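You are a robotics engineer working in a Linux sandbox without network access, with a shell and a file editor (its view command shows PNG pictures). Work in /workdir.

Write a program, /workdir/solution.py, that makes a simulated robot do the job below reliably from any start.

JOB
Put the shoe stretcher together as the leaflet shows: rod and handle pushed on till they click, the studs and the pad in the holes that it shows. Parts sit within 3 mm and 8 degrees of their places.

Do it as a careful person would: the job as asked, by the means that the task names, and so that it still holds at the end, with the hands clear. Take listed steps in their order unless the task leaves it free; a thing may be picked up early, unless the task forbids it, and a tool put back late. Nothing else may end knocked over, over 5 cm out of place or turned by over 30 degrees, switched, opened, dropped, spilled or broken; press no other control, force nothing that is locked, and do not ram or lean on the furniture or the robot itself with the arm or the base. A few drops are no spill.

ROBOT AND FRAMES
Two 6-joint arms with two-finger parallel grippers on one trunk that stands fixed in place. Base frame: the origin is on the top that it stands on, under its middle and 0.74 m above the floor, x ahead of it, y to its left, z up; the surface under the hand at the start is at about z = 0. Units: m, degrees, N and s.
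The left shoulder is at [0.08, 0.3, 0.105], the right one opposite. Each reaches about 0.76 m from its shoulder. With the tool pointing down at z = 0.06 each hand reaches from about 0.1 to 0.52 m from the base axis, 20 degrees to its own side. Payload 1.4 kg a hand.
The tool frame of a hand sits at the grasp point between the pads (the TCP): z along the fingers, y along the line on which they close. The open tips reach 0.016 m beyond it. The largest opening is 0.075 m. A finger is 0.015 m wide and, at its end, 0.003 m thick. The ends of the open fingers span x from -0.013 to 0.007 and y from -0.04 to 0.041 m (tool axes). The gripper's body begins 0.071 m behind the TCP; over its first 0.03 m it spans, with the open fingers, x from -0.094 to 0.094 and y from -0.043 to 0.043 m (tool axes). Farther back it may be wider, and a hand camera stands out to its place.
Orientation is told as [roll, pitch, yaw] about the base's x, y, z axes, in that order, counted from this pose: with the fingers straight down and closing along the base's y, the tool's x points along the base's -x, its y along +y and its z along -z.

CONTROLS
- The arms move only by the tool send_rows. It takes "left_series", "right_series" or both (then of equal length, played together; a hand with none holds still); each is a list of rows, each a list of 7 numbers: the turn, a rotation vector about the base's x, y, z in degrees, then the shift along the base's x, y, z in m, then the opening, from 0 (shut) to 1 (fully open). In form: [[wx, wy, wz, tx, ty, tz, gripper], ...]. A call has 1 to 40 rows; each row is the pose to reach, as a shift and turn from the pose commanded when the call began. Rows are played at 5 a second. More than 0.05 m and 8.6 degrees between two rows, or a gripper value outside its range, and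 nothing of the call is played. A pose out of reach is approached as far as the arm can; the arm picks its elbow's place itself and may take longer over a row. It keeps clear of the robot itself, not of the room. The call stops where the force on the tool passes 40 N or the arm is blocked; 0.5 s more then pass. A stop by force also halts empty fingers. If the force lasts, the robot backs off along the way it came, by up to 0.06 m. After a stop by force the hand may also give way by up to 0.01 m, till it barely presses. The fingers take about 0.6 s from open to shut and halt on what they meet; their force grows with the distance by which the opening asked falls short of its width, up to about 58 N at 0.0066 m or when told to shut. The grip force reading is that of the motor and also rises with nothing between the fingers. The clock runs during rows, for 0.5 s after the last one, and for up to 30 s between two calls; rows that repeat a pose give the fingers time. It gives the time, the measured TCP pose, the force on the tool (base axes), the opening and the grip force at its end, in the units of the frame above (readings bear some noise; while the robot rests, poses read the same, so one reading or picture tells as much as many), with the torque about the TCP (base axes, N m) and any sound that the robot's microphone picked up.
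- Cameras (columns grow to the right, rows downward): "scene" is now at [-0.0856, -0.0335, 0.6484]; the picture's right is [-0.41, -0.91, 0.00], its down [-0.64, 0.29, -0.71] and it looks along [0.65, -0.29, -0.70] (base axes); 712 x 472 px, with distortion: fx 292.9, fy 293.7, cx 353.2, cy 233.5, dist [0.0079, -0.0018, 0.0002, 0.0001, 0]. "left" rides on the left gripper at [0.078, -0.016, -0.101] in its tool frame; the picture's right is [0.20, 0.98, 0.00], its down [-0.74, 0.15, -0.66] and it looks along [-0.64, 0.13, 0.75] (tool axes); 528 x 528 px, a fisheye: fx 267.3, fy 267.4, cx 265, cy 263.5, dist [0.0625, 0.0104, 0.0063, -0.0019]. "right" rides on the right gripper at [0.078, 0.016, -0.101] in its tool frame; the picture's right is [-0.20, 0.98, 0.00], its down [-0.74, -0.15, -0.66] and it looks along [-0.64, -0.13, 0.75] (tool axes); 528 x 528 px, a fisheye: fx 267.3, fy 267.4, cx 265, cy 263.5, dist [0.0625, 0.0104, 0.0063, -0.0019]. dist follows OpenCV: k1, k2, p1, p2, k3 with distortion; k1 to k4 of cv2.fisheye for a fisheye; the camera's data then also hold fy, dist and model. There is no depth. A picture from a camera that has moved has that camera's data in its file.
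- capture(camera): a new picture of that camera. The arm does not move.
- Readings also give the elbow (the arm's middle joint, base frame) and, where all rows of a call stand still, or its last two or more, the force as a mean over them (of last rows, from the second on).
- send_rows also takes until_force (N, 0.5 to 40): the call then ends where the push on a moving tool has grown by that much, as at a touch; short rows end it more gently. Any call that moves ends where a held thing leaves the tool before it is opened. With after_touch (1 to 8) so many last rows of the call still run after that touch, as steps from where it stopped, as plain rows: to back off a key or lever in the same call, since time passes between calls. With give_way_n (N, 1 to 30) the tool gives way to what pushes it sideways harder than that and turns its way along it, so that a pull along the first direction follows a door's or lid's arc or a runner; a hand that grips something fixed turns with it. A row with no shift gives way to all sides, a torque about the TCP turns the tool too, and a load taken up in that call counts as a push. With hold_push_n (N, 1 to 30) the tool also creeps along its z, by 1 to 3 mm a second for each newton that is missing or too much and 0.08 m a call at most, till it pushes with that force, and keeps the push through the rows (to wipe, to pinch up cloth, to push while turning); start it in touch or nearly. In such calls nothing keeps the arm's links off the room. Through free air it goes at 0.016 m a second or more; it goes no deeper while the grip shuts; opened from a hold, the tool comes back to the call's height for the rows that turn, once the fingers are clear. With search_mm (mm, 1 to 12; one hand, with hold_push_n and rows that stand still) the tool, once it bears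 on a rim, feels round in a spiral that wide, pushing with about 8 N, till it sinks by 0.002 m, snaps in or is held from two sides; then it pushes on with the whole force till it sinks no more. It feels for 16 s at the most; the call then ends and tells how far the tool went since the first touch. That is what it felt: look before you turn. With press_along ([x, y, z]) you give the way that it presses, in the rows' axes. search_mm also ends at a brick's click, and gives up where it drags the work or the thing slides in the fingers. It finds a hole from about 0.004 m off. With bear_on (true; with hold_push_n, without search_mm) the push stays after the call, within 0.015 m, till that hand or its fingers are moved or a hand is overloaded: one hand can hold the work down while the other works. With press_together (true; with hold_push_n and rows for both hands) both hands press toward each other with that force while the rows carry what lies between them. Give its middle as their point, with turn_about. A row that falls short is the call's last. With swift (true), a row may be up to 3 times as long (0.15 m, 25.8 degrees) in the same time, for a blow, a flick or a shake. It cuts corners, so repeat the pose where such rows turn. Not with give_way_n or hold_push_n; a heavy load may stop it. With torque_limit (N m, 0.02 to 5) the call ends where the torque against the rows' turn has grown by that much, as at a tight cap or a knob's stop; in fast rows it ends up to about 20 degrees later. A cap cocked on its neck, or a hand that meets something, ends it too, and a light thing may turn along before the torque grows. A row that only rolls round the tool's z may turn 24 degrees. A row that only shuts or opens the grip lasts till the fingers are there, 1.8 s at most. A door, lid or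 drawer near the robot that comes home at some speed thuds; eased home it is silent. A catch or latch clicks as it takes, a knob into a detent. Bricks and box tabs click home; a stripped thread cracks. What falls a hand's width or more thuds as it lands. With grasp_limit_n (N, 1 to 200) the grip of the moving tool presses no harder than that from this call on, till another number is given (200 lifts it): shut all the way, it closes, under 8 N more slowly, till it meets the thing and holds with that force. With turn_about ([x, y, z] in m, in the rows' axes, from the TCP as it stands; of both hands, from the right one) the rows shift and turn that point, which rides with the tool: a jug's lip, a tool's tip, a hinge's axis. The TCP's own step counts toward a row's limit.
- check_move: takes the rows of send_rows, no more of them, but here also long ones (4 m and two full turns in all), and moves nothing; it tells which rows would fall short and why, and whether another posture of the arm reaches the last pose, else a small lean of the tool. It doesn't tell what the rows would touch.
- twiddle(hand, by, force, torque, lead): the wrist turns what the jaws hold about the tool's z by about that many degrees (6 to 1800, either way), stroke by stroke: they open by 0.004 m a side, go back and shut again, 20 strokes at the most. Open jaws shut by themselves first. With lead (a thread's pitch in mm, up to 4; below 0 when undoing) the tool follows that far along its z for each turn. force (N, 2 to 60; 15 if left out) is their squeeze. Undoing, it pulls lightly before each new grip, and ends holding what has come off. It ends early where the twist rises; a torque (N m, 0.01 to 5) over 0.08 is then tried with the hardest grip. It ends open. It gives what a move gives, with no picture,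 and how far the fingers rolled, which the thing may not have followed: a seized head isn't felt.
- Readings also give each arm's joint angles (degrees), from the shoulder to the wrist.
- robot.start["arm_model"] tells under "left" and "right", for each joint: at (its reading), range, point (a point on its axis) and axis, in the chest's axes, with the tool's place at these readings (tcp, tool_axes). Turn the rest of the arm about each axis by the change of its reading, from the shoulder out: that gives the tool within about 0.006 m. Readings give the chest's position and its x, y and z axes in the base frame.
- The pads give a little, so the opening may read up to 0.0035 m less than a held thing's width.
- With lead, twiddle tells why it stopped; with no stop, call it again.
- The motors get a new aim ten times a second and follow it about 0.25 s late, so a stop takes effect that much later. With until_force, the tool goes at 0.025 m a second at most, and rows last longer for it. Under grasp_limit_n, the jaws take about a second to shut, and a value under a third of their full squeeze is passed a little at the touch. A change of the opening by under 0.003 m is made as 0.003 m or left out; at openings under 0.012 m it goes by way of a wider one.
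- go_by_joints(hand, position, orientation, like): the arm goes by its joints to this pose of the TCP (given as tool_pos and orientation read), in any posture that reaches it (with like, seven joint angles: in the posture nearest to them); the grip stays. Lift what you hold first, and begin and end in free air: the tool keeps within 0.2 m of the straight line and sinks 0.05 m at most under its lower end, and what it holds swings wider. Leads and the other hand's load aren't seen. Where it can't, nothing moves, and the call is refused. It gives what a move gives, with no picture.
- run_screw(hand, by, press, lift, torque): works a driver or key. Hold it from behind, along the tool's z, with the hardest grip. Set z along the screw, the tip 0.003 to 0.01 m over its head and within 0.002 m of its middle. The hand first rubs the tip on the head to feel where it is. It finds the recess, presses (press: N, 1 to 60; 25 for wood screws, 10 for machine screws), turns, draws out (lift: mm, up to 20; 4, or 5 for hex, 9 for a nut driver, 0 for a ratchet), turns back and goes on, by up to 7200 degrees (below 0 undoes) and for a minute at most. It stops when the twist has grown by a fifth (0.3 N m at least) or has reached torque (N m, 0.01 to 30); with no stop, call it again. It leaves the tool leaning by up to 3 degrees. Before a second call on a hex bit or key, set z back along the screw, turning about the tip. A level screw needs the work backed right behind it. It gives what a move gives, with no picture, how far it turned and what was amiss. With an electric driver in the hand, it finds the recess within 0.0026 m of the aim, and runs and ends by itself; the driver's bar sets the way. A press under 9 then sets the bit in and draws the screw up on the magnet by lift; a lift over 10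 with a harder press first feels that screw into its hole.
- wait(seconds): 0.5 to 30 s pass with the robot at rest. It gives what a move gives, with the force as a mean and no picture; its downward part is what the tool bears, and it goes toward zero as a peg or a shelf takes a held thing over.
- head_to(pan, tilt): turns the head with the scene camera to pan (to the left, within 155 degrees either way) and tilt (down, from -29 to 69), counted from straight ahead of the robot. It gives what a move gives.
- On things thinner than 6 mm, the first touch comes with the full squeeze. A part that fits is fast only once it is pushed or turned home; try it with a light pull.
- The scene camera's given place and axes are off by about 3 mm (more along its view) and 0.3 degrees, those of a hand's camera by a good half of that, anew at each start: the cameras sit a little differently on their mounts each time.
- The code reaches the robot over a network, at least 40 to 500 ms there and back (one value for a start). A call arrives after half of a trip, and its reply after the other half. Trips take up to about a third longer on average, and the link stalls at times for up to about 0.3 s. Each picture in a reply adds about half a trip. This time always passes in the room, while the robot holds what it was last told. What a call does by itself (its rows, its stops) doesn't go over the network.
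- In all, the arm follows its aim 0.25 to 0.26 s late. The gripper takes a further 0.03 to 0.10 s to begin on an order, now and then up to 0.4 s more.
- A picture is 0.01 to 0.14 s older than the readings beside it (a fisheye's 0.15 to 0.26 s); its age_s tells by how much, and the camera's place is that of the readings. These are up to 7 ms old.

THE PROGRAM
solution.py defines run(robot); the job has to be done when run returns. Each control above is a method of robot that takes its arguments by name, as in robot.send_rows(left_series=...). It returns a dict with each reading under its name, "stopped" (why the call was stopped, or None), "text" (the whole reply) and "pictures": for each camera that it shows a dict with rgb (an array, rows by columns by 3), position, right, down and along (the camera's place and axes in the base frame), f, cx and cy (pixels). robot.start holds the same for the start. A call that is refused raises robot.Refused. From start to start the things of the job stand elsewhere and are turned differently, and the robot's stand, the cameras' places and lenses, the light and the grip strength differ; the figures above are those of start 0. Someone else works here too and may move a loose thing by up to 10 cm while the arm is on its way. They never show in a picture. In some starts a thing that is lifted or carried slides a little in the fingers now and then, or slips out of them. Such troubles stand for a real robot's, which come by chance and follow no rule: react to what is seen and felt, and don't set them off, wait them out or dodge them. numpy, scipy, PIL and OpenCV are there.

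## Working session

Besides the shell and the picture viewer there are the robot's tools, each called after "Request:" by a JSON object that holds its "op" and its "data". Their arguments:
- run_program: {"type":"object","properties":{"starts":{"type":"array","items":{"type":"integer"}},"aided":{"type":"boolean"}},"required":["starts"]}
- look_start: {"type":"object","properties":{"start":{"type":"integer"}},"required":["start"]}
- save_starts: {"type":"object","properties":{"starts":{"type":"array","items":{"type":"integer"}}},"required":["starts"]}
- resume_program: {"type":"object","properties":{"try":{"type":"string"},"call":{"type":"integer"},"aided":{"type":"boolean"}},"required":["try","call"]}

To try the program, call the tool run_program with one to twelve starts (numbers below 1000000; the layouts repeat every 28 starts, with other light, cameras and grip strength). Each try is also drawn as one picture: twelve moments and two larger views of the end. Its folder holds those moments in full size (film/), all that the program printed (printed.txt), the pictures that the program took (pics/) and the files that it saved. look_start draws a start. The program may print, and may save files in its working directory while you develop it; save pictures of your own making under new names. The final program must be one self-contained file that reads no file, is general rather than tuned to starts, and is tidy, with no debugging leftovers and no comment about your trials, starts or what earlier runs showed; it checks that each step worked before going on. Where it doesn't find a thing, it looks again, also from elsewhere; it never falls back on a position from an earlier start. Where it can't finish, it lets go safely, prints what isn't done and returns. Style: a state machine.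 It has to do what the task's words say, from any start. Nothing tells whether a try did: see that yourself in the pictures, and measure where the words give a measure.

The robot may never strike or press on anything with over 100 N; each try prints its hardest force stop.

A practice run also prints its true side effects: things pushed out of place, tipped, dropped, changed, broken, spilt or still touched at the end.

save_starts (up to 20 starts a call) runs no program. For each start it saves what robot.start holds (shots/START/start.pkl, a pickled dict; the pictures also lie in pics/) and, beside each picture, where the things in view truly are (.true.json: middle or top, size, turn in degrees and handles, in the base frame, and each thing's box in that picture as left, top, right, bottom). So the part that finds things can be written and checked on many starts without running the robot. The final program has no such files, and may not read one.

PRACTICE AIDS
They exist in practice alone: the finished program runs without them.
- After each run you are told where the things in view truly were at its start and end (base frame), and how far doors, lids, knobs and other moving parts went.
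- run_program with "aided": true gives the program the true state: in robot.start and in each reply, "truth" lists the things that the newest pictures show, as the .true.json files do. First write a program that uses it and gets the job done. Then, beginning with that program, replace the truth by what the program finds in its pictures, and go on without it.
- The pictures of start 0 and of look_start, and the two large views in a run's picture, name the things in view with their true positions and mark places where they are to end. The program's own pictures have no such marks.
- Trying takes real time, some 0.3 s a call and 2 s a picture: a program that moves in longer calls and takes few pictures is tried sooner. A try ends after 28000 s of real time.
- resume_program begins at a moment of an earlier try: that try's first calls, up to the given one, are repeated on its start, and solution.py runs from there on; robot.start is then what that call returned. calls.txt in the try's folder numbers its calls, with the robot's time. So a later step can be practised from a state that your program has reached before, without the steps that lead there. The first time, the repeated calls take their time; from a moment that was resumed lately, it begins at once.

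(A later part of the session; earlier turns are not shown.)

```bash
cd /workdir; wc -l src/*; cat src/f_job.py
```

```text
   196 src/a_geometry.py
   113 src/b2_parts.py
    91 src/b3_parts.py
    75 src/b_shapes.py
   101 src/c2_search.py
   473 src/c_vision.py
   283 src/d_motion.py
   164 src/e2_eyes.py
   294 src/e_plan.py
   636 src/f_job.py
  2426 total


# ---------------------------------------------------------------- the job

ON_RACK = {"rod": shift(-0.086, -0.009, 0.0237), "spacer": shift(0.115, -0.009, 0.0262),
           "handle": shift(0.222, 0.015, 0.0252), "pad": shift(-0.2353, 0.03, 0.0237) @ UP,
           "stud1": shift(-0.1644, -0.03, 0.0237) @ UP, "stud2": shift(-0.2124, -0.03, 0.0237) @ UP,
           "stud3": shift(-0.2604, -0.03, 0.0237) @ UP}
PARKED = {"left": np.array([60, -15, 95, 75, 0, 0]) * DEG, "right": np.array([-60, -15, 95, 75, 0, 0]) * DEG}
LOOKOUTS = [(0.24, 0.06), (0.08, 0.06), (0.15, -0.1), (-0.1, -0.1), (-0.2, 0.08), (0.15, -0.22), (-0.1, -0.22)]
BEFORE_MOUTH, FORK_PLAY = 6 * MM, 6 * MM
# Where a mouth is felt for, beside where it is seen, and the ways of feeling: (depth, aside, aside).
TRIES = np.array([(0, 0), (0, 0), (0, 1.5), (0, -1.5), (1.5, 0), (-1.5, 0), (0, 3), (0, -3)]) * MM
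STRAIGHT_ON = np.array([(-BEFORE_MOUTH, 0, 0), (12 * MM, 0, 0)])
ROUND_AND_ON = np.array([(3 + 4 * t, 4.5 * t * math.cos(15 * t), 4.5 * t * math.sin(15 * t)) for t in np.linspace(0, 1, 21)]
                        + [(8, 0, 0), (20, 0, 0)]) * MM
HOME = 2 * MM
MOST_SETBACKS, MOST_STEPS = 10, 500
FAR, TOO_FAR = 0.63, 0.665  # from both arms' feet: a part that is hard to take, and one that can't be taken


class State(enum.Enum):
    """Each state is named after the method of Job that does its work and gives the next state."""

    SURVEY = "survey"
    CHOOSE = "choose"
    FIND = "find"
    PLAN = "plan"
    DRAW_BOARD = "draw_board"
    DRAW_RACK = "draw_rack"
    MAKE_ROOM = "make_room"
    TAKE = "take"
    PUT_DOWN = "put_down"
    LINE_UP = "line_up"
    ENGAGE = "engage"
    SEAT = "seat"
    LET_GO = "let_go"
    CHECK = "check"
    RECOVER = "recover"
    INSPECT = "inspect"
    RETURN_BOARD = "return_board"
    FINISH = "finish"
    GIVE_UP = "give_up"
    DONE = "done"


class Job:
    """name: the part in work. leg: its present carry. holder: the hand that backs the toe block.

    home: the parts that are on. drawn: how far the board has been drawn toward the robot.
    """

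    def __init__(self, robot):
        self.rig = Rig(robot)
        self.world, self.eyes = self.rig.world, Eyes(self.rig)
        self.home, self.clicked = set(), set()
        self.name = self.leg = self.holder = self.fork = self.problem = None
        self.misses, self.drawn = 0, 0.0
        self.setbacks, self.failed = collections.Counter(), collections.defaultdict(list)

    def run(self):
        state = State.SURVEY
        for count in itertools.count():
            if state is State.DONE:
                return
            state = self.step(State.GIVE_UP if count == MOST_STEPS else state)

    def step(self, state):
        try:
            return getattr(self, state.value)()
        except (Trouble, ValueError) as trouble:
            self.problem = str(trouble)
            self.setbacks[self.name] += 1
            return State.RECOVER if self.setbacks[self.name] < MOST_SETBACKS else State.GIVE_UP

    # -- what the states share

    def look(self, side, *needed, fresh=()):
        self.eyes.look(side, fresh)
        for name in needed:
            if name in self.eyes.lost:
                raise Trouble(f"the {name} is not where it was")

    def seat_pose(self, name):
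        return self.world.pose("toe") @ PARTS[name].seat

    def off_seat(self, name):
        """Where a part's mouth is, as seen from its seat: x is how far it has yet to go."""
        return carry(inverse(self.seat_pose(name)), self.world.pose(name)[:3, 3])

    def is_engaged(self, name):
        off, askew = self.off_seat(name), angle_between(self.world.pose(name)[:3, 0], self.seat_pose(name)[:3, 0])
        return -0.01 < off[0] < PARTS[name].entry - 6 * MM and np.linalg.norm(off[1:]) < 8 * MM and askew < 20 * DEG

    def held(self):
        """The hand that has the part in work with its grip as it is now, or None."""
        if self.leg is None or self.world.root(self.name) is None:
            return None
        side, grip = self.leg.side, self.leg.grip
        mounts = grip.mounts and self.name not in self.eyes.lost
        mounts &= not PARTS[self.name].on_rod or self.setbacks[self.name] % 4 != 3
        return side, Grip(0, self.world.relative(side, self.name), grip.point, grip.width, mounts, grip.excess)

    def distance(self, name):
        """How far a part is from the nearer arm's foot."""
        middle = carry(self.world.pose(name), SHAPES[name][0].centre)
        return min(np.linalg.norm((middle - SHOULDER[side])[:2]) for side in SIDES)

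    def goal(self, distance, aside=(0, 0)):
        """The hand's pose that holds the part a distance before its seat."""
        pose = self.seat_pose(self.name) @ shift(distance, *aside) @ self.leg.goal
        return pose @ inverse(self.world.relative(self.name, self.leg.side))

    def approach(self, side, target, tool, tolerance):
        """Brings the open hand to the pose `tool` in a thing's frame, looking at the thing on the way."""
        rig, world = self.rig, self.world
        planned = world.pose(target) @ tool
        rig.travel(side, rig.joints_for(side, backed_off(planned, HOVER)))
        self.look(side, target)
        if not self.eyes.total(self.eyes.matches, target).confirms():
            self.eyes.lost.add(target)
        for distance in (0.035, 0.018, 0, 0, 0, 0, 0):
            goal = world.pose(target) @ tool
            if target in self.eyes.lost or np.linalg.norm(goal[:3, 3] - planned[:3, 3]) > 0.02:
                raise Trouble(f"the {target} is not where it was")
            if (np.abs(carry(inverse(goal), world.pose(side)[:3, 3])) < tolerance).all():
                return
            rig.settle(side, backed_off(goal, distance), 1.0 if distance else 0.7)
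            self.look(side)
        if np.linalg.norm(carry(inverse(goal), world.pose(side)[:3, 3])) > 4 * MM:
            raise Trouble(f"the {side} hand doesn't get to the {target}")

    def view(self, point, shunned=()):
        """Looks at a point with the hand that can do so best; tells whether one can."""
        plans = [(*plan_view(self.world, side, point, shunned), side) for side in SIDES
                 if side != self.holder and not self.world.load(side)]
        cost, joints, side = min(plans, key=lambda plan: plan[0], default=(math.inf, None, None))
        if joints is not None:
            self.rig.travel(side, joints)
            self.look(side)
        return joints is not None

    def withdraw(self, side, opening, distance=0.04):
        self.rig.set_opening(side, opening)
        self.rig.move(side, backed_off(self.world.pose(side), distance))

    def hold_toe(self, side, fork):
        """Stands a hand's fingers before the toe block's nose, unless they stand there already."""
        rig, world = self.rig, self.world
        if self.holder == side and np.linalg.norm(carry(inverse(self.fork), world.relative(side, "toe")[:3, 3])) < 0.02:
            return
        self.leave_toe()
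        rig.set_opening(side, MAX_OPENING)
        self.approach(side, "toe", fork, 2.5 * MM)
        self.holder, self.fork = side, fork
        rig.set_opening(side, FORK_OPENING)
        self.nudge_toe(0)
        self.look(side, "toe")

    def nudge_toe(self, distance):
        """Brings the fork up to the nose and pushes the toe block on by a distance."""
        self.rig.glide(self.holder, self.world.pose("toe") @ shift(FORK_PLAY + distance, 0, 0) @ self.fork)
        self.world.bodies["toe"].local = self.world.bodies["toe"].local @ shift(distance, 0, 0)
        self.world.loosen("toe", 2 * SLID)

    def leave_toe(self):
        side, self.holder = self.holder, None
        if side:
            self.rig.relax([side])
            self.rig.set_opening(side, MAX_OPENING)
            self.rig.move(side, raised(backed_off(self.world.pose(side), 0.05), 0.02))
            self.world.loosen("toe", SLID)

    def park(self, side):
        if side == self.holder:
            self.leave_toe()
        if np.abs(self.world.joints[side] - PARKED[side]).max() > 8 * DEG:
            self.rig.travel(side, PARKED[side])

    def holder_lean(self, push):
        return {self.holder: holding_lean(self.world, self.holder, self.world.joints[self.holder], push)}

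    def brace(self):
        """Has the fork press on the mat."""
        if self.leg.fork is not None and not self.rig.lean[self.holder].any():
            self.rig.exert(self.holder_lean(0))

    def look_at_work(self, touching=False):
        """Looks at the held part before its seat; a touch moves things and bends the arm."""
        world, side = self.world, self.leg.side
        world.loosen("toe", spread([0, 0, 0.4], [1.5, 0.5, 0]) * (1 if touching else 0.4))
        if touching:
            world.loosen("board", spread([0, 0, 0.03], [0.2, 0.2, 0]))
            world.loosen(self.name, spread(0.3, 0.1))
            world.loosen_arm(side, 0.5)
        self.look(side, self.name, "toe", fresh=[self.name] * touching)

    def look_from_aside(self):
        """A hand's own camera hardly tells how far off its load is, but that of the holding hand does."""
        prior, lost = self.world.snapshot(), set(self.eyes.lost)
        self.world.loosen(self.name, SLIPPED)
        self.eyes.look(self.leg.side, fresh=[self.name])
        self.world.loosen_arm(self.holder, 0.5)
        self.eyes.look(self.holder)
        if not self.eyes.matches[self.name].confirms():
            self.world.restore(prior)
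            self.eyes.lost = lost

    def has_clicked(self):
        if self.rig.clicks:
            self.clicked.add(self.name)
        return PARTS[self.name].clicks and self.name in self.clicked

    def push(self, side, part):
        """Pushes the part home, ever harder until it clicks, with the other hand against the toe block."""
        rig, world = self.rig, self.world
        seat = self.seat_pose(self.name)
        lean = lean_for(world, side, world.joints[side], -seat[:3, 0], seat[:3, 3])
        with contextlib.suppress(Trouble):  # a stop only ends the push; what it did is seen afterwards
            for force in np.arange(6, part.push + 1, 3) if part.clicks else [part.push]:
                leans = {side: force * lean, **(self.holder_lean(force) if part.on_rod else {})}
                if self.has_clicked() or not all(bearable(world.joints[s], leans[s]) for s in leans):
                    break
                rig.exert(leans)
        rig.relax()

    def back_out(self):
        """Draws the held part straight back if it is at or past its mouth."""
        side, off, entry = self.leg.side, self.off_seat(self.name), PARTS[self.name].entry
        if -0.01 < off[0] < entry + 0.01 and np.linalg.norm(off[1:]) < 0.015:
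            way = self.seat_pose(self.name)[:3, 0] * (entry + 0.012 - off[0])
            self.rig.glide(side, shift(way) @ self.world.pose(side), step=4 * MM)

    def lose(self, name):
        """Tells the model that a part has fallen somewhere."""
        self.world.attach(name, "board")
        self.world.loosen(name, LYING)
        self.eyes.lost.add(name)
        self.home.discard(name)
        self.clicked.discard(name)

    def set_down_here(self):
        """The last resort for a held part: lowers it on to whatever is below and lets it go."""
        rig, world, name, side = self.rig, self.world, self.name, self.leg.side
        self.back_out()
        corners = np.vstack([carry(world.pose(name), solid.corners) for solid in SHAPES[name]])
        floor = floor_under(world, corners.mean(0))[2]
        with contextlib.suppress(Trouble):
            rig.glide(side, raised(world.pose(side), floor - corners[:, 2].min()), step=4 * MM)
        rig.set_opening(side, self.leg.grip.opening(0.018))
        self.lose(name)
        rig.move(side, backed_off(world.pose(side), 0.04))

    def slide_board(self, distance):
        """Squeezes the board between both hands and slides it along its length, pushing no harder than it takes."""
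        rig, world = self.rig, self.world
        self.leave_toe()
        poses = plan_squeeze(world, distance)
        if poses is None:
            raise Trouble("there is no room to take hold of the board")

        def beside(side, gap, height):
            return world.pose("board") @ shift(0, math.copysign(gap, poses[side][1, 3]), height) @ poses[side]

        for side in SIDES:
            rig.set_opening(side, 0)
            rig.travel(side, rig.joints_for(side, beside(side, 6 * MM, 0.04)))
            for height in (0.012, 0):
                self.look(side)
                rig.settle(side, beside(side, 4 * MM, height))
        first, tools = world.pose("board"), {side: beside(side, 0, 0) for side in SIDES}
        drawn, push, gone = self.drawn, 0, 0
        for _ in range(45):
            aim = shift(first[:3, 0] * (gone + np.clip(distance - gone, -0.008, 0.008)))
            aims = {side: rig.joints_for(side, aim @ tools[side]) for side in SIDES}
            rig.exert({side: lean_for(world, side, aims[side], squeezing_force(first, side, SQUEEZE, push),
                                      carry(aim @ tools[side], TIP_LENGTH * EZ)) for side in SIDES}, aims)
            step = np.mean([(world.pose(side) - tools[side])[:3, 3] @ first[:3, 0] for side in SIDES]) - gone
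            world.bodies["board"].local = world.pose("board") @ shift(step, 0, 0)
            world.loosen("board", spread([0, 0, 0.1], [1, 1, 0]) * abs(step) / (2 * MM))
            gone, self.drawn = gone + step, drawn - gone - step
            push = np.clip(push + math.copysign(1.5, distance) * (abs(step) < 4 * MM), -0.7 * SQUEEZE, 0.7 * SQUEEZE)
            if (distance - gone) * np.sign(distance) < 4 * MM:
                break
        rig.exert({side: np.zeros(6) for side in SIDES}, {side: world.joints[side] for side in SIDES})
        for side in SIDES:
            world.loosen_arm(side, 0.3)
            rig.move(side, raised(world.pose(side), 0.05))
            rig.set_opening(side, MAX_OPENING)
        for camera in ("scene", *SIDES):
            self.eyes.look(camera)
        self.drawn = drawn - carry(inverse(first), world.pose("board")[:3, 3])[0]
        if abs(drawn - self.drawn - distance) > 0.02:
            raise Trouble("the board doesn't slide")

    # -- the states

    def survey(self):
        """Finds the board with what is on it and learns how each hand's camera truly looks."""
        rig, world, eyes = self.rig, self.world, self.eyes
        picture = rig.capture("scene")
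        board = find_board(world, picture)
        for pan in (-40, 0, 40, -80, 80):
            if board is None:
                rig.call("head_to", pan=pan, tilt=50)
                picture = rig.capture("scene")
                board = find_board(world, picture)
< truncated lines 320-336 >
...               rig.travel(side, joints)
                self.look(side)
                eyes.locate_leaflet()
            self.park(side)
        eyes.look("scene")
        eyes.locate_leaflet()
        self.name = next(iter(PARTS))
        return State.CHOOSE

    def choose(self):
        """Takes up the first step of the leaflet that isn't done."""
        if self.held():
            return State.FIND if "toe" in self.eyes.lost else State.PLAN
        to_do = [name for name in PARTS if name not in self.home]
        self.name, self.leg = to_do[0] if to_do else "toe", None
        if self.eyes.lost & {"toe", "heel", self.name}:
            return State.FIND
        if any(self.distance(name) > TOO_FAR for name in to_do) and room_to_draw(self.world) > 0.02:
            return State.DRAW_BOARD
        if self.name == "handle" and self.world.bodies["handle"].parent == "rack" and self.distance("handle") > FAR - 0.01:
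            if self.world.relative("rack", "board")[0, 3] > -RACK_WAY / 2:
                return State.DRAW_RACK
        return State.PLAN if to_do else State.INSPECT

    def draw_board(self):
        """Brings the board within reach."""
        self.slide_board(-room_to_draw(self.world))
        return State.CHOOSE

    def draw_rack(self):
        """Brings the handle within reach: the fingertips draw the rack a little nearer by its empty cradle."""
        rig, world = self.rig, self.world
        for side in SIDES:
            self.park(side)
        hook = plan_hook(world)
        if hook is None:
            raise Trouble("there is no room to take hold of the rack")
        side, tool = hook
        rig.set_opening(side, 0)
        rig.travel(side, rig.joints_for(side, raised(world.pose("rack") @ tool, HOVER)))
        for height in (0.02, 0):
            self.look(side)
            rig.settle(side, raised(world.pose("rack") @ tool, height))
        start, axis = world.pose("rack") @ tool, world.pose("rack")[:3, 0]
        for way in HOOK_PLAY + RACK_WAY + np.arange(0, 0.06, 0.005):
            rig.glide(side, shift(-way * axis) @ start, step=2.5 * MM)
            gone = (start - world.pose(side))[:3, 3] @ axis - HOOK_PLAY
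            if gone > RACK_WAY - 4 * MM:
                break
        world.bodies["rack"].local = world.bodies["rack"].local @ shift(-gone, 0, 0)
        world.loosen("rack", 3 * SLID)
        free = shift(HOOK_PLAY * axis) @ world.pose(side)
        rig.move(side, free, raised(free, HOVER))
        rig.set_opening(side, MAX_OPENING)
        self.look(side)
        self.view(world.pose("handle")[:3, 3])
        if world.relative("rack", "board")[0, 3] > -RACK_WAY / 2:
            raise Trouble("the rack doesn't slide")
        return State.CHOOSE

    def find(self):
        """Looks for a lost thing: where the scene camera suggests, where it was, then all round."""
        world, eyes = self.world, self.eyes
        name = next(name for name in ("toe", "heel", self.name) if name in eyes.lost)
        places = [floor_under(world, world.pose(name)[:3, 3])] if world.is_known(name) else []
        eyes.look("scene")
        hints = eyes.patches(name, 2)
        places = [place for _, place in hints[:1]] + places + [place for _, place in hints[1:]]
        shunned = []
        if name == "toe" or self.held():
            self.leave_toe()
        for place in places + [carry(world.pose("board"), [*spot, 0]) for spot in LOOKOUTS] + places:
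            if self.view(place, shunned):
                if name not in eyes.lost or eyes.search(name):
                    return State.CHOOSE
                shunned.append(world.camera_pose(eyes.picture)[:3, 3])
        for side in SIDES:
            self.park(side)
        raise Trouble(f"the {name} is nowhere to be seen")

    def plan(self):
        world, name, held = self.world, self.name, self.held()
        engaged = self.is_engaged(name) and not held
        planner = Planner(world, name, engaged, held, self.failed[name])
        leg = planner.first_leg() or (held and planner.last_leg())
        if leg is None:
            if held:
                self.set_down_here()
            elif self.distance(name) > FAR - 0.04 and not self.drawn and room_to_draw(world) > 0.02:
                return State.DRAW_BOARD
            self.eyes.lost.add(name)
            raise Trouble(f"the {name} is out of reach")
        self.leg, body = leg, world.bodies[name]
        if engaged:
            world.attach(name, "toe")
            body.local = PARTS[name].seat @ shift(self.off_seat(name)[0], 0, 0) @ leg.goal
        else:
            body.local = body.local @ leg.twin
        return State.MAKE_ROOM

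    def make_room(self):
        """Has the other hand back the toe block if the part goes on the rod, else keep away."""
        side, other = self.leg.side, OTHER[self.leg.side]
        if self.holder == side:
            self.leave_toe()
        if self.leg.fork is not None:
            if self.holder != other:
                self.park(side)
            self.hold_toe(other, self.leg.fork)
        elif self.holder != other or not PARTS[self.name].on_rod:
            self.park(other)
        return State.TAKE if not self.held() else State.LINE_UP if self.leg.mounts else State.PUT_DOWN

    def take(self):
        rig, world, name, side, grip = self.rig, self.world, self.name, self.leg.side, self.leg.grip
        engaged = self.is_engaged(name)
        rig.set_opening(side, grip.opening(0.018))
        self.approach(side, name, grip.tool, np.array([1.8, 1.8, 1.3]) * MM)
        rig.set_opening(side, 0)
        if not -3.5 * MM < world.opening[side] - grip.width < grip.excess + 1 * MM:
            raise Trouble(f"the fingers did not close on the {name}")
        rig.width[side] = grip.width
        world.attach(name, side)
        world.loosen(name, spread([4, 0.7, 4], [0.4, 2, 0.4]) * (2.5 if grip.excess else 1))
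        if not grip.excess:
            world.constrain(name, side, lambda pose: np.array([carry(pose, grip.point)[1] / (0.2 * MM),
                                                               *pose[[0, 2], :3] @ grip.tool[:3, 1] / (0.5 * DEG)]))
        self.misses = rig.clicks = 0
        if engaged:
            return State.SEAT
        lifts = [raised(world.pose(side), height) for height in (0.03, 0.02)]
        lifts = [tool for tool in lifts if joint_room(world.joints_for(side, tool)).min() > JOINT_MARGIN]
        rig.move(side, lifts[0] if lifts else raised(backed_off(world.pose(side), 0.01), 0.01), step=0.008)
        world.loosen("rack", SLID)
        world.loosen(name, spread(0.5, 0.2))
        self.look(side, name, fresh=[name])
        return State.LINE_UP if self.leg.mounts else State.PLAN

    def put_down(self):
        """Sets the part on the mat, to take it anew."""
        rig, world, name, side = self.rig, self.world, self.name, self.leg.side

        def goal(height):
            return raised(world.pose("board") @ self.leg.goal @ inverse(world.relative(name, side)), height)

        self.back_out()
        rig.travel(side, rig.joints_for(side, goal(LIFT)))
        self.look(side)
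        rig.settle(side, goal(6 * MM))
        self.look(side)
        rig.glide(side, goal(-1.5 * MM))
        rig.set_opening(side, self.leg.grip.opening(0.018))
        world.place(name, "board", shift(*(world.relative(name, "board") - self.leg.goal)[:2, 3], 0) @ self.leg.goal, LYING)
        rig.move(side, backed_off(world.pose(side), HOVER))
        self.look(side)
        return State.CHOOSE

    def line_up(self):
        """Brings the part's mouth before the place where it goes on, by sight."""
        rig, name, side, part = self.rig, self.name, self.leg.side, PARTS[self.name]
        aside = TRIES[self.misses] + [0, part.above]
        self.back_out()
        if np.linalg.norm(self.off_seat(name) - (part.entry + 0.012) * EX) > 0.015:
            rig.travel(side, rig.joints_for(side, raised(self.goal(part.entry + 0.015), 0.015)))
            self.look(side, name, "toe")
        rig.settle(side, self.goal(part.entry + 0.012, aside))
        if self.misses % 3 == 1 and self.leg.fork is not None:
            self.look_from_aside()
        self.brace()
        self.look_at_work()
        if self.is_engaged(name):
            raise Trouble(f"the {name} doesn't come off again")
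        for tolerance in np.array([0.8, 1.0, 1.3, 2]) * MM:
            rig.settle(side, self.goal(part.entry + BEFORE_MOUTH, aside))
            self.look_at_work()
            if np.linalg.norm(self.off_seat(name)[1:] - aside) < tolerance:
                break
        return State.ENGAGE

    def engage(self):
        """Feels for the mouth: the part gets some millimetres on only where it fits."""
        rig, name, side, part = self.rig, self.name, self.leg.side, PARTS[self.name]
        for way in (STRAIGHT_ON, ROUND_AND_ON):
            rig.glide(side, *[self.goal(part.entry - point[0], TRIES[self.misses] + point[1:]) for point in way], step=2 * MM)
            self.look_at_work(touching=True)
            if self.is_engaged(name):
                self.world.loosen(name, spread(0, np.linalg.norm(self.off_seat(name)[1:]) / MM / 2))
                self.world.constrain(name, "toe", lambda pose: carry(inverse(part.seat), pose[:3, 3])[1:] / (1 * MM))
                return State.SEAT
        self.misses = (self.misses + 1) % len(TRIES)
        if not self.misses:
            raise Trouble(f"the {name} doesn't go on")
        return State.LINE_UP

    def seat(self):
        """Slides the part along to its seat and pushes it home."""
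        rig, name, side, part = self.rig, self.name, self.leg.side, PARTS[self.name]
        left = self.off_seat(name)[0]
        self.brace()
        for distance in np.linspace(left, 0, 1 + math.ceil(max(left - 3 * MM, 0) / 0.045))[1:]:
            rig.glide(side, self.goal(distance), step=2.5 * MM)
            self.look_at_work(touching=True)
            if self.off_seat(name)[0] > distance + 0.02:
                return State.LINE_UP
        self.push(side, part)
        self.look_at_work(touching=True)
        return State.LET_GO

    def let_go(self):
        world, name, part = self.world, self.name, PARTS[self.name]
        self.rig.relax()
        left = 0 if self.has_clicked() else max(self.off_seat(name)[0], 0)
        play = np.abs(part.seat[:3, 0]) * (0 if self.has_clicked() else 3) + 0.2
        world.place(name, "toe", part.seat @ shift(left, 0, 0) @ self.leg.goal, spread([2, 0.2, 0.2], play))
        self.withdraw(self.leg.side, self.leg.grip.opening(0.008))
        world.loosen("toe", SLID)
        if name == "handle" and self.holder:
            self.nudge_toe(4 * MM)  # the heel block lags on the mat, which closes the gaps on the rod
        return State.CHECK

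    def check(self):
        """A part is home if it is seen at its seat and, where it has to, has clicked."""
        name = self.name
        self.look(self.leg.side, "toe")
        if self.eyes.matches[name].refutes():
            self.lose(name)
            raise Trouble(f"the {name} is not on its seat")
        if self.off_seat(name)[0] > HOME or (PARTS[name].clicks and name not in self.clicked):
            raise Trouble(f"the {name} has not gone home")
        self.home.add(name)
        return State.CHOOSE

    def recover(self):
        """After a setback: goes on with a part that is still held, else gets the hands clear."""
        rig, world, name = self.rig, self.world, self.name
        if self.leg and (self.held() or not self.eyes.lost & {name, "toe"}):
            self.failed[name].append((self.leg.side, self.leg.grip))
        if rig.dropper():
            rig.width[rig.dropper()] = 0.0
            self.lose(name)
        rig.relax()
        for side in SIDES:
            if side != self.holder and not world.load(side):
                if rig.asked_opening[side] == 0:
                    rig.set_opening(side, min(world.opening[side] + 0.016, MAX_OPENING))
                if Obstacles(world, side).gap(world.joints[side], world.opening[side], 0.01) < 0.01:
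                    rig.move(side, backed_off(world.pose(side), 0.03))
        if self.held() and np.linalg.norm(self.off_seat(name)) < PARTS[name].entry + 0.02:
            with contextlib.suppress(Trouble):
                self.look_at_work(touching=True)
            if self.has_clicked():
                return State.LET_GO
            if self.is_engaged(name) and "toe" not in self.eyes.lost:
                return State.SEAT if self.setbacks[name] % 2 and name not in self.eyes.lost else State.LET_GO
        return State.CHOOSE if name else State.SURVEY

    def inspect(self):
        """Measures once more where all parts sit; one that doesn't is taken up again."""
        world = self.world
        self.leave_toe()
        for name in PARTS:
            world.loosen(name, spread(0, 2 * np.abs(PARTS[name].seat[:3, 0])))
        seen, shunned = set(), []
        for spot in (-0.08, 0.07, -0.08, 0.07):
            if len(seen) < len(PARTS) and self.view(carry(world.pose("toe"), [spot, 0, 0]), shunned):
                shunned.append(world.camera_pose(self.eyes.picture)[:3, 3])
                seen |= {name for name in PARTS if self.eyes.matches[name].confirms()}
                for name in set(PARTS) - seen:
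                    if self.eyes.matches[name].refutes():
                        self.lose(name)
        self.home -= {name for name in seen if self.off_seat(name)[0] > HOME + 0.5 * MM}
        if len(self.home) < len(PARTS):
            raise Trouble("a part has left its seat")
        return State.RETURN_BOARD

    def return_board(self):
        """Slides the board back to where it was."""
        if abs(self.drawn) > 0.02:
            self.slide_board(self.drawn)
        return State.FINISH

    def finish(self):
        for side in SIDES:
            self.park(side)
        print("The shoe stretcher is put together.")
        return State.DONE

    def give_up(self):
        """Sets down what is held, puts the board back and clears the hands, as far as that goes."""
        def set_down():
            self.rig.relax()
            if self.held() and self.is_engaged(self.name):
                self.let_go()
            elif self.held():
                self.leg = Planner(self.world, self.name, held=self.held()).last_leg() or self.leg
                if not self.leg.mounts:
                    self.put_down()

        def let_go_anyway():
            if self.held():
                self.set_down_here()

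        if self.name:
            for action in (set_down, let_go_anyway, self.return_board, *[functools.partial(self.park, side) for side in SIDES]):
                with contextlib.suppress(Trouble, ValueError):
                    action()
        missing = [name for name in PARTS if name not in self.home] or ["clearing up"]
        print(f"Not done: {', '.join(missing)} ({self.problem}).")
        return State.DONE


def run(robot):
    Job(robot).run()
```

```bash
cd /workdir; cat src/e2_eyes.py; cat src/b3_parts.py
```

```text
# ---------------------------------------------------------------- looking

REACHES = (40, 24, 14, 8, 4, 2.5, 2.5)
SLID = spread([0, 0, 1], [1, 1, 0])  # a thing on a level top may shift and turn a little
PUSHED = spread([0, 0, 8], [10, 10, 0])
SLIPPED = spread([3, 8, 3], [4, 0.5, 4])  # in the fingers
LYING = spread([0.7, 0.7, 6], [3, 3, 0.3])
LEAFLET_TURNS = np.arange(-14, 15, 2) * DEG
LEAFLET_PLACES = box(np.arange(-0.1, 0.101, 0.008), np.arange(0.266, 0.37, 0.005), (-MAT_HEIGHT,))


class Eyes:
    """Takes pictures and keeps the world model true to them. lost: things that are not where they were."""

    def __init__(self, rig):
        self.rig, self.world = rig, rig.world
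        self.lost = set()
        self.picture, self.matches = None, {}
        self.leaflet_scores = -np.add.outer((LEAFLET_TURNS / (4 * DEG)) ** 2,
                                            (((LEAFLET_PLACES - [0, 0.29, 0]) / [0.03, 0.015, 1]) ** 2).sum(1))

    def fit(self, fresh=(), start=None):
        """Fits all known things. A load is fitted only while `fresh`: it shows the same in every picture."""
        world, camera = self.world, self.picture.camera
        names = [body.name for body in world.known() if body.name != "leaflet"]
        passive = [member for name in self.lost if world.is_known(name) for member in world.family(name)]
        if camera in SIDES:
            passive += [name for name in world.load(camera) if name not in fresh]
            names += [camera] * (self.rig.asked_opening[camera] > 0 and not self.rig.lean[camera].any())
        return world.fit(self.picture, names, REACHES, passive, start)

    def total(self, matches, name):
        return sum((matches[member] for member in self.world.family(name)), Match())

    def scenery(self, matches):
        """How well a picture is matched at all: by the board alone, or with the things on it."""
        return max(matches["board"], self.total(matches, "board"), key=lambda match: (match.confirms(), match.share))

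    def look(self, camera, fresh=()):
        """Corrects the model by a new picture; tells whether the picture could be matched."""
        world = self.world
        self.picture = self.rig.capture(camera)
        prior = world.snapshot()
        self.matches = self.fit(fresh)
        if self.scenery(self.matches).share < 0.75:
            self.try_other_starts(prior, fresh)
        if not self.scenery(self.matches).confirms():
            world.restore(prior)
            self.matches = {name: Match() for name in self.matches}
            return False
        for name in ("toe", "rack", *PARTS):
            if world.is_known(name) and world.bodies[name].parent != "toe":
                prior = self.follow(name, prior, fresh)
        return True

    def try_other_starts(self, prior, fresh):
        """A camera's place may be too far off for the search for edges to take hold at once."""
        world = self.world
        best = world.snapshot()
        for _ in range(10):
            world.restore(prior)
            start = self.rig.dice.multivariate_normal(np.zeros(len(world.cov)), world.cov, check_valid="ignore")
            matches = self.fit(fresh, start)
            if sum(matches.values(), Match()).agreed > sum(self.matches.values(), Match()).agreed:
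                self.matches, best = matches, world.snapshot()
                if self.scenery(matches).share > 0.85:
                    break
        world.restore(best)

    def follow(self, name, prior, fresh):
        """Tries whether a thing that matches badly has moved a little, else counts it lost. Gives the prior to go on with."""
        world, match = self.world, self.total(self.matches, name)
        held = world.root(name) in SIDES
        if name not in self.lost and match.telling >= 15 and match.share < (0.9 if held else 0.7):
            best = world.snapshot()
            world.restore(prior)
            world.loosen(name, SLIPPED if held else PUSHED)
            loosened = world.snapshot()
            matches = self.fit((*fresh, name))
            trial = self.total(matches, name)
            if trial.confirms() and trial.agreed > 1.15 * match.agreed + 5:
                self.matches, match, prior = matches, trial, loosened
            else:
                world.restore(best)
        if name != "rack" and match.refutes(45 if name == "toe" else 15):
            self.lost.add(name)
        elif match.confirms() and match.share > 0.8:
            self.lost.discard(name)
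        return prior

    def locate_leaflet(self):
        """Puts the leaflet where, beside the board, it fits this picture and the earlier ones best."""
        world, board = self.world, self.world.pose("board")
        attitudes = [turn((heading(board[:3, 0]) + angle) * EZ) for angle in LEAFLET_TURNS]
        places, free = carry(board, LEAFLET_PLACES), open_view(world, self.picture, ["leaflet"])
        self.leaflet_scores += score_poses(world, self.picture, free, "leaflet", attitudes, places, 0.006)
        row, column = np.unravel_index(self.leaflet_scores.argmax(), self.leaflet_scores.shape)
        world.place("leaflet", None, shift(places[column]) @ attitudes[row], spread(0, 0))

    def patches(self, name, count=3):
        """The places where the last picture may show a thing, likeliest first."""
        free = open_view(self.world, self.picture, (name, *self.lost))
        return likely_places(self.world, self.picture, free, SHAPES[name][PARTS[name].key if name in PARTS else 0], count)

    def search(self, name):
        """Searches the last picture for a thing that lies on a level top; tells whether it was found for sure."""
        world, solid = self.world, SHAPES[name][0]
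        rests = PARTS[name].rests if name in PARTS else [lying(name, np.eye(4), half) for half in (0, 1)]
        free = open_view(world, self.picture, (name, *self.lost))
        turns = np.arange(0, 2 * math.pi, np.clip(solid.thickness / solid.radius / 4, 3 * DEG, 15 * DEG))
        attitudes, poses = [turn(angle * EZ) @ rest for rest in rests for angle in turns], []
        for _, place in self.patches(name):
            places, best = grid(place, 0.012 + 0.6 * solid.thickness, 0.002 + solid.thickness / 50), []
            scores = score_poses(world, self.picture, free, name, attitudes, places, 0.003)
            for row in np.argsort(-scores.max(1)):
                pose = shift(places[scores[row].argmax()]) @ attitudes[row]
                if len(best) < (4 if poses else 10) and all(unlike(name, pose, other) for other in best):
                    best.append(pose)
            poses += best
        guesses = [("board", inverse(world.pose("board")) @ pose, LYING if name in PARTS else 2 * SLID,
                    1 if is_usual(name, pose) else 0.7) for pose in poses]
        guesses += [("toe", pose, spread(3, 1.5), 1) for pose in part_way_on(name)]
        prior, trials = world.snapshot(), []
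        for parent, local, leeway, weight in guesses:
            world.place(name, parent, local, leeway)
            match = world.fit(self.picture, [name], REACHES[2:])[name]
            corners = carry(inverse(world.camera_pose(self.picture)) @ world.pose(name), solid.corners)
            if self.picture.shows(self.picture.pixels(corners)).mean() > 0.8:
                trials.append(((2 * match.agreed - match.telling) * weight, match, world.pose(name), world.snapshot()))
            world.restore(prior)
        if not trials:
            return False
        score, match, pose, state = max(trials, key=lambda trial: trial[0])
        rivals = [trial[0] for trial in trials if unlike(name, pose, trial[2])]
        if not match.confirms() or match.share < 0.7 or score < 1.15 * max(rivals, default=0):
            return False
        world.restore(state)
        self.lost.discard(name)
        return True


def part_way_on(name):
    """The poses, in the toe block's frame, of a part on its way to its seat; the rod may hang in the hole's mouth."""
    part = PARTS.get(name)
    poses = [part.seat @ shift(left, 0, 0) for left in np.arange(0, part.entry, 7 * MM)] if part else []
    return poses + [shift(-3 * MM, 0, 0) @ turn(8 * DEG * EY)] * (name == "rod")


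def is_usual(name, pose):
    """Whether a thing has the side up that it usually has."""
    return name not in PARTS or (pose @ inverse(PARTS[name].rests[0]))[2, 2] > 0.9


def unlike(name, pose, other):
    """Whether two poses of a thing differ by more than a fit can make up for."""
    key = SHAPES[name][0].centre
    if np.linalg.norm(carry(pose, key) - carry(other, key)) > 0.012:
        return True
    if name == "spacer":
        return abs(pose[:3, 0] @ other[:3, 0]) < math.cos(25 * DEG)
    askew = angle_between(pose[:3, 0], other[:3, 0]) > 25 * DEG
    return askew or (name == "heel" and angle_between(pose[:3, 2], other[:3, 2]) > 25 * DEG)


# ---------------------------------------------------------------- how the parts are held and where they belong

TIP_LENGTH, TIP_HALF_WIDTH = 15.35 * MM, 6 * MM


class Grip:
    """A way to hold a part: the tool's pose in the part's frame and the point midway between the pads.

    mounts: the part can be put on with it. excess: how much wider the part is for a hand that comes askew.
    """

    def __init__(self, cost, tool, point, width, mounts, excess=0.0):
        self.cost, self.tool, self.point, self.width, self.mounts, self.excess = cost, tool, point, width, mounts, excess

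    def opening(self, play):
        return min(self.width + self.excess + play, MAX_OPENING)


def pinches(cost, point, width, depths, pitches, base=FINGERS_DOWN, mounts=True, pitch_cost=0.0, excess=0):
    """Grips that close along the y of `base` on a point (mm), with the fingertips a depth (mm) past it.

    The hand is pitched about that line, with its camera on either side; the mouth's side is better.
    """
    point = np.array(point) * MM
    return [Grip(cost + 1.2 * flip + 0.5 * rank + pitch_cost * pitch ** 2,
                 shift(point) @ base @ turn(pitch * EY) @ turn(flip * math.pi * EZ) @ shift(0, 0, depth * MM - TIP_LENGTH),
                 point, width * MM, mounts, excess * MM)
            for pitch in np.array(pitches) * DEG for flip in (0, 1) for rank, depth in enumerate(depths)]


def spins(degrees):
    return [turn(angle * DEG * EX) for angle in range(0, 360, degrees)]


def lying(name, attitude, key=0):
    """A thing in an attitude with its lowest point at height 0 and its solid number `key` over the origin."""
    lowest = min(carry(attitude, solid.corners)[:, 2].min() for solid in SHAPES[name] if solid.opaque)
    return shift(*-carry(attitude, SHAPES[name][key].centre)[:2], -lowest) @ attitude


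class Part:
    """All that is known of a part beforehand.

    seat: its pose at home in the toe block's frame. entry: how far (mm) it is engaged there.
    twins: turns that leave it looking the same. rests: how it may lie on a level top, the usual way
    first. push: the force that seats it, or the most that is tried if it clicks. above: how much
    higher (mm) it is lined up, to keep it off the mat.
    """

    def __init__(self, name, seat, entry, grips, twins, rests, push, clicks=False, above=0, key=0):
        self.seat, self.entry, self.grips, self.twins = seat, entry * MM, grips, twins
        self.rests, self.key = [lying(name, attitude, key) for attitude in rests], key
        self.push, self.clicks, self.above = push, clicks, above * MM
        self.on_rod = abs(seat[0, 0]) > 0.5


def button(name, hole, width, head, slope):
    base = inverse(UP) @ FINGERS_DOWN
    grips = pinches(0, (head, 0, 0), width, [1.7], range(-60, 61, 10), base, pitch_cost=4)
    grips += pinches(1, (head, 0, 0), width, [1.7], range(70, 291, 20), base, mounts=False)
    return Part(name, shift(np.array(HOLES[hole]) * MM + 1.2 * MM * EZ) @ UP, 12, grips, spins(15),
                [turn(-slope * DEG * EY), turn(90 * DEG * EY)], 15)


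def heel_grips():
    around, above = range(-180, 180, 10), range(-70, 71, 5)
    grips = [grip for cost, x in ((0, 20), (0.2, 10), (0.2, 30)) for grip in pinches(cost, (x, 0, 2), 52, [4], around)]
    grips += pinches(0.3, (20, 0, 13), 52, [4], above)
    grips += pinches(0.5, (27.2, 0, 11), 54.5, [4], sorted({*around, *above}), turn(90 * DEG * EZ) @ FINGERS_DOWN, False)
    for yaw in (-20, 20, 70, 110):
        grips += pinches(3, (24, 0, 12), 52, [4], above, turn(yaw * DEG * EZ) @ FINGERS_DOWN, False, excess=9)
    return grips


PARTS = {
    "rod": Part("rod", shift(-0.0206, 0, 0), 20.6,
                [grip for cost, x in ((0, 80), (0.3, 65), (0.6, 50), (1.5, 100))
                 for grip in pinches(cost, (x, 0, 0), 8, [6, 2.5], range(-50, 51, 10))],
                spins(15), [turn(1.86 * DEG * EY)], 34, clicks=True, key=1),
    "spacer": Part("spacer", shift(0.0059, 0, 0), 116.5, pinches(0, (19.75, 0, 0), 23.6, [5], range(-60, 61, 10)),
                   spins(15), [np.eye(4), UP], 6),
    "heel": Part("heel", shift(0.046, 0, 0), 76.4, heel_grips(), spins(360),
                 spins(90) + [UP], 8, above=4),
    "handle": Part("handle", shift(0.1032, 0, 0), 19.2,
                   pinches(0, (25.75, 0, 0), 53.6, [6, 3], range(-60, 61, 5)),
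                   spins(180), [np.eye(4)], 34, clicks=True),
    "stud1": button("stud1", 0, 16, 3.7, 24), "stud2": button("stud2", 3, 16, 3.7, 24),
    "stud3": button("stud3", 4, 16, 3.7, 24), "pad": button("pad", 6, 27.4, 4.2, 41),
}
```

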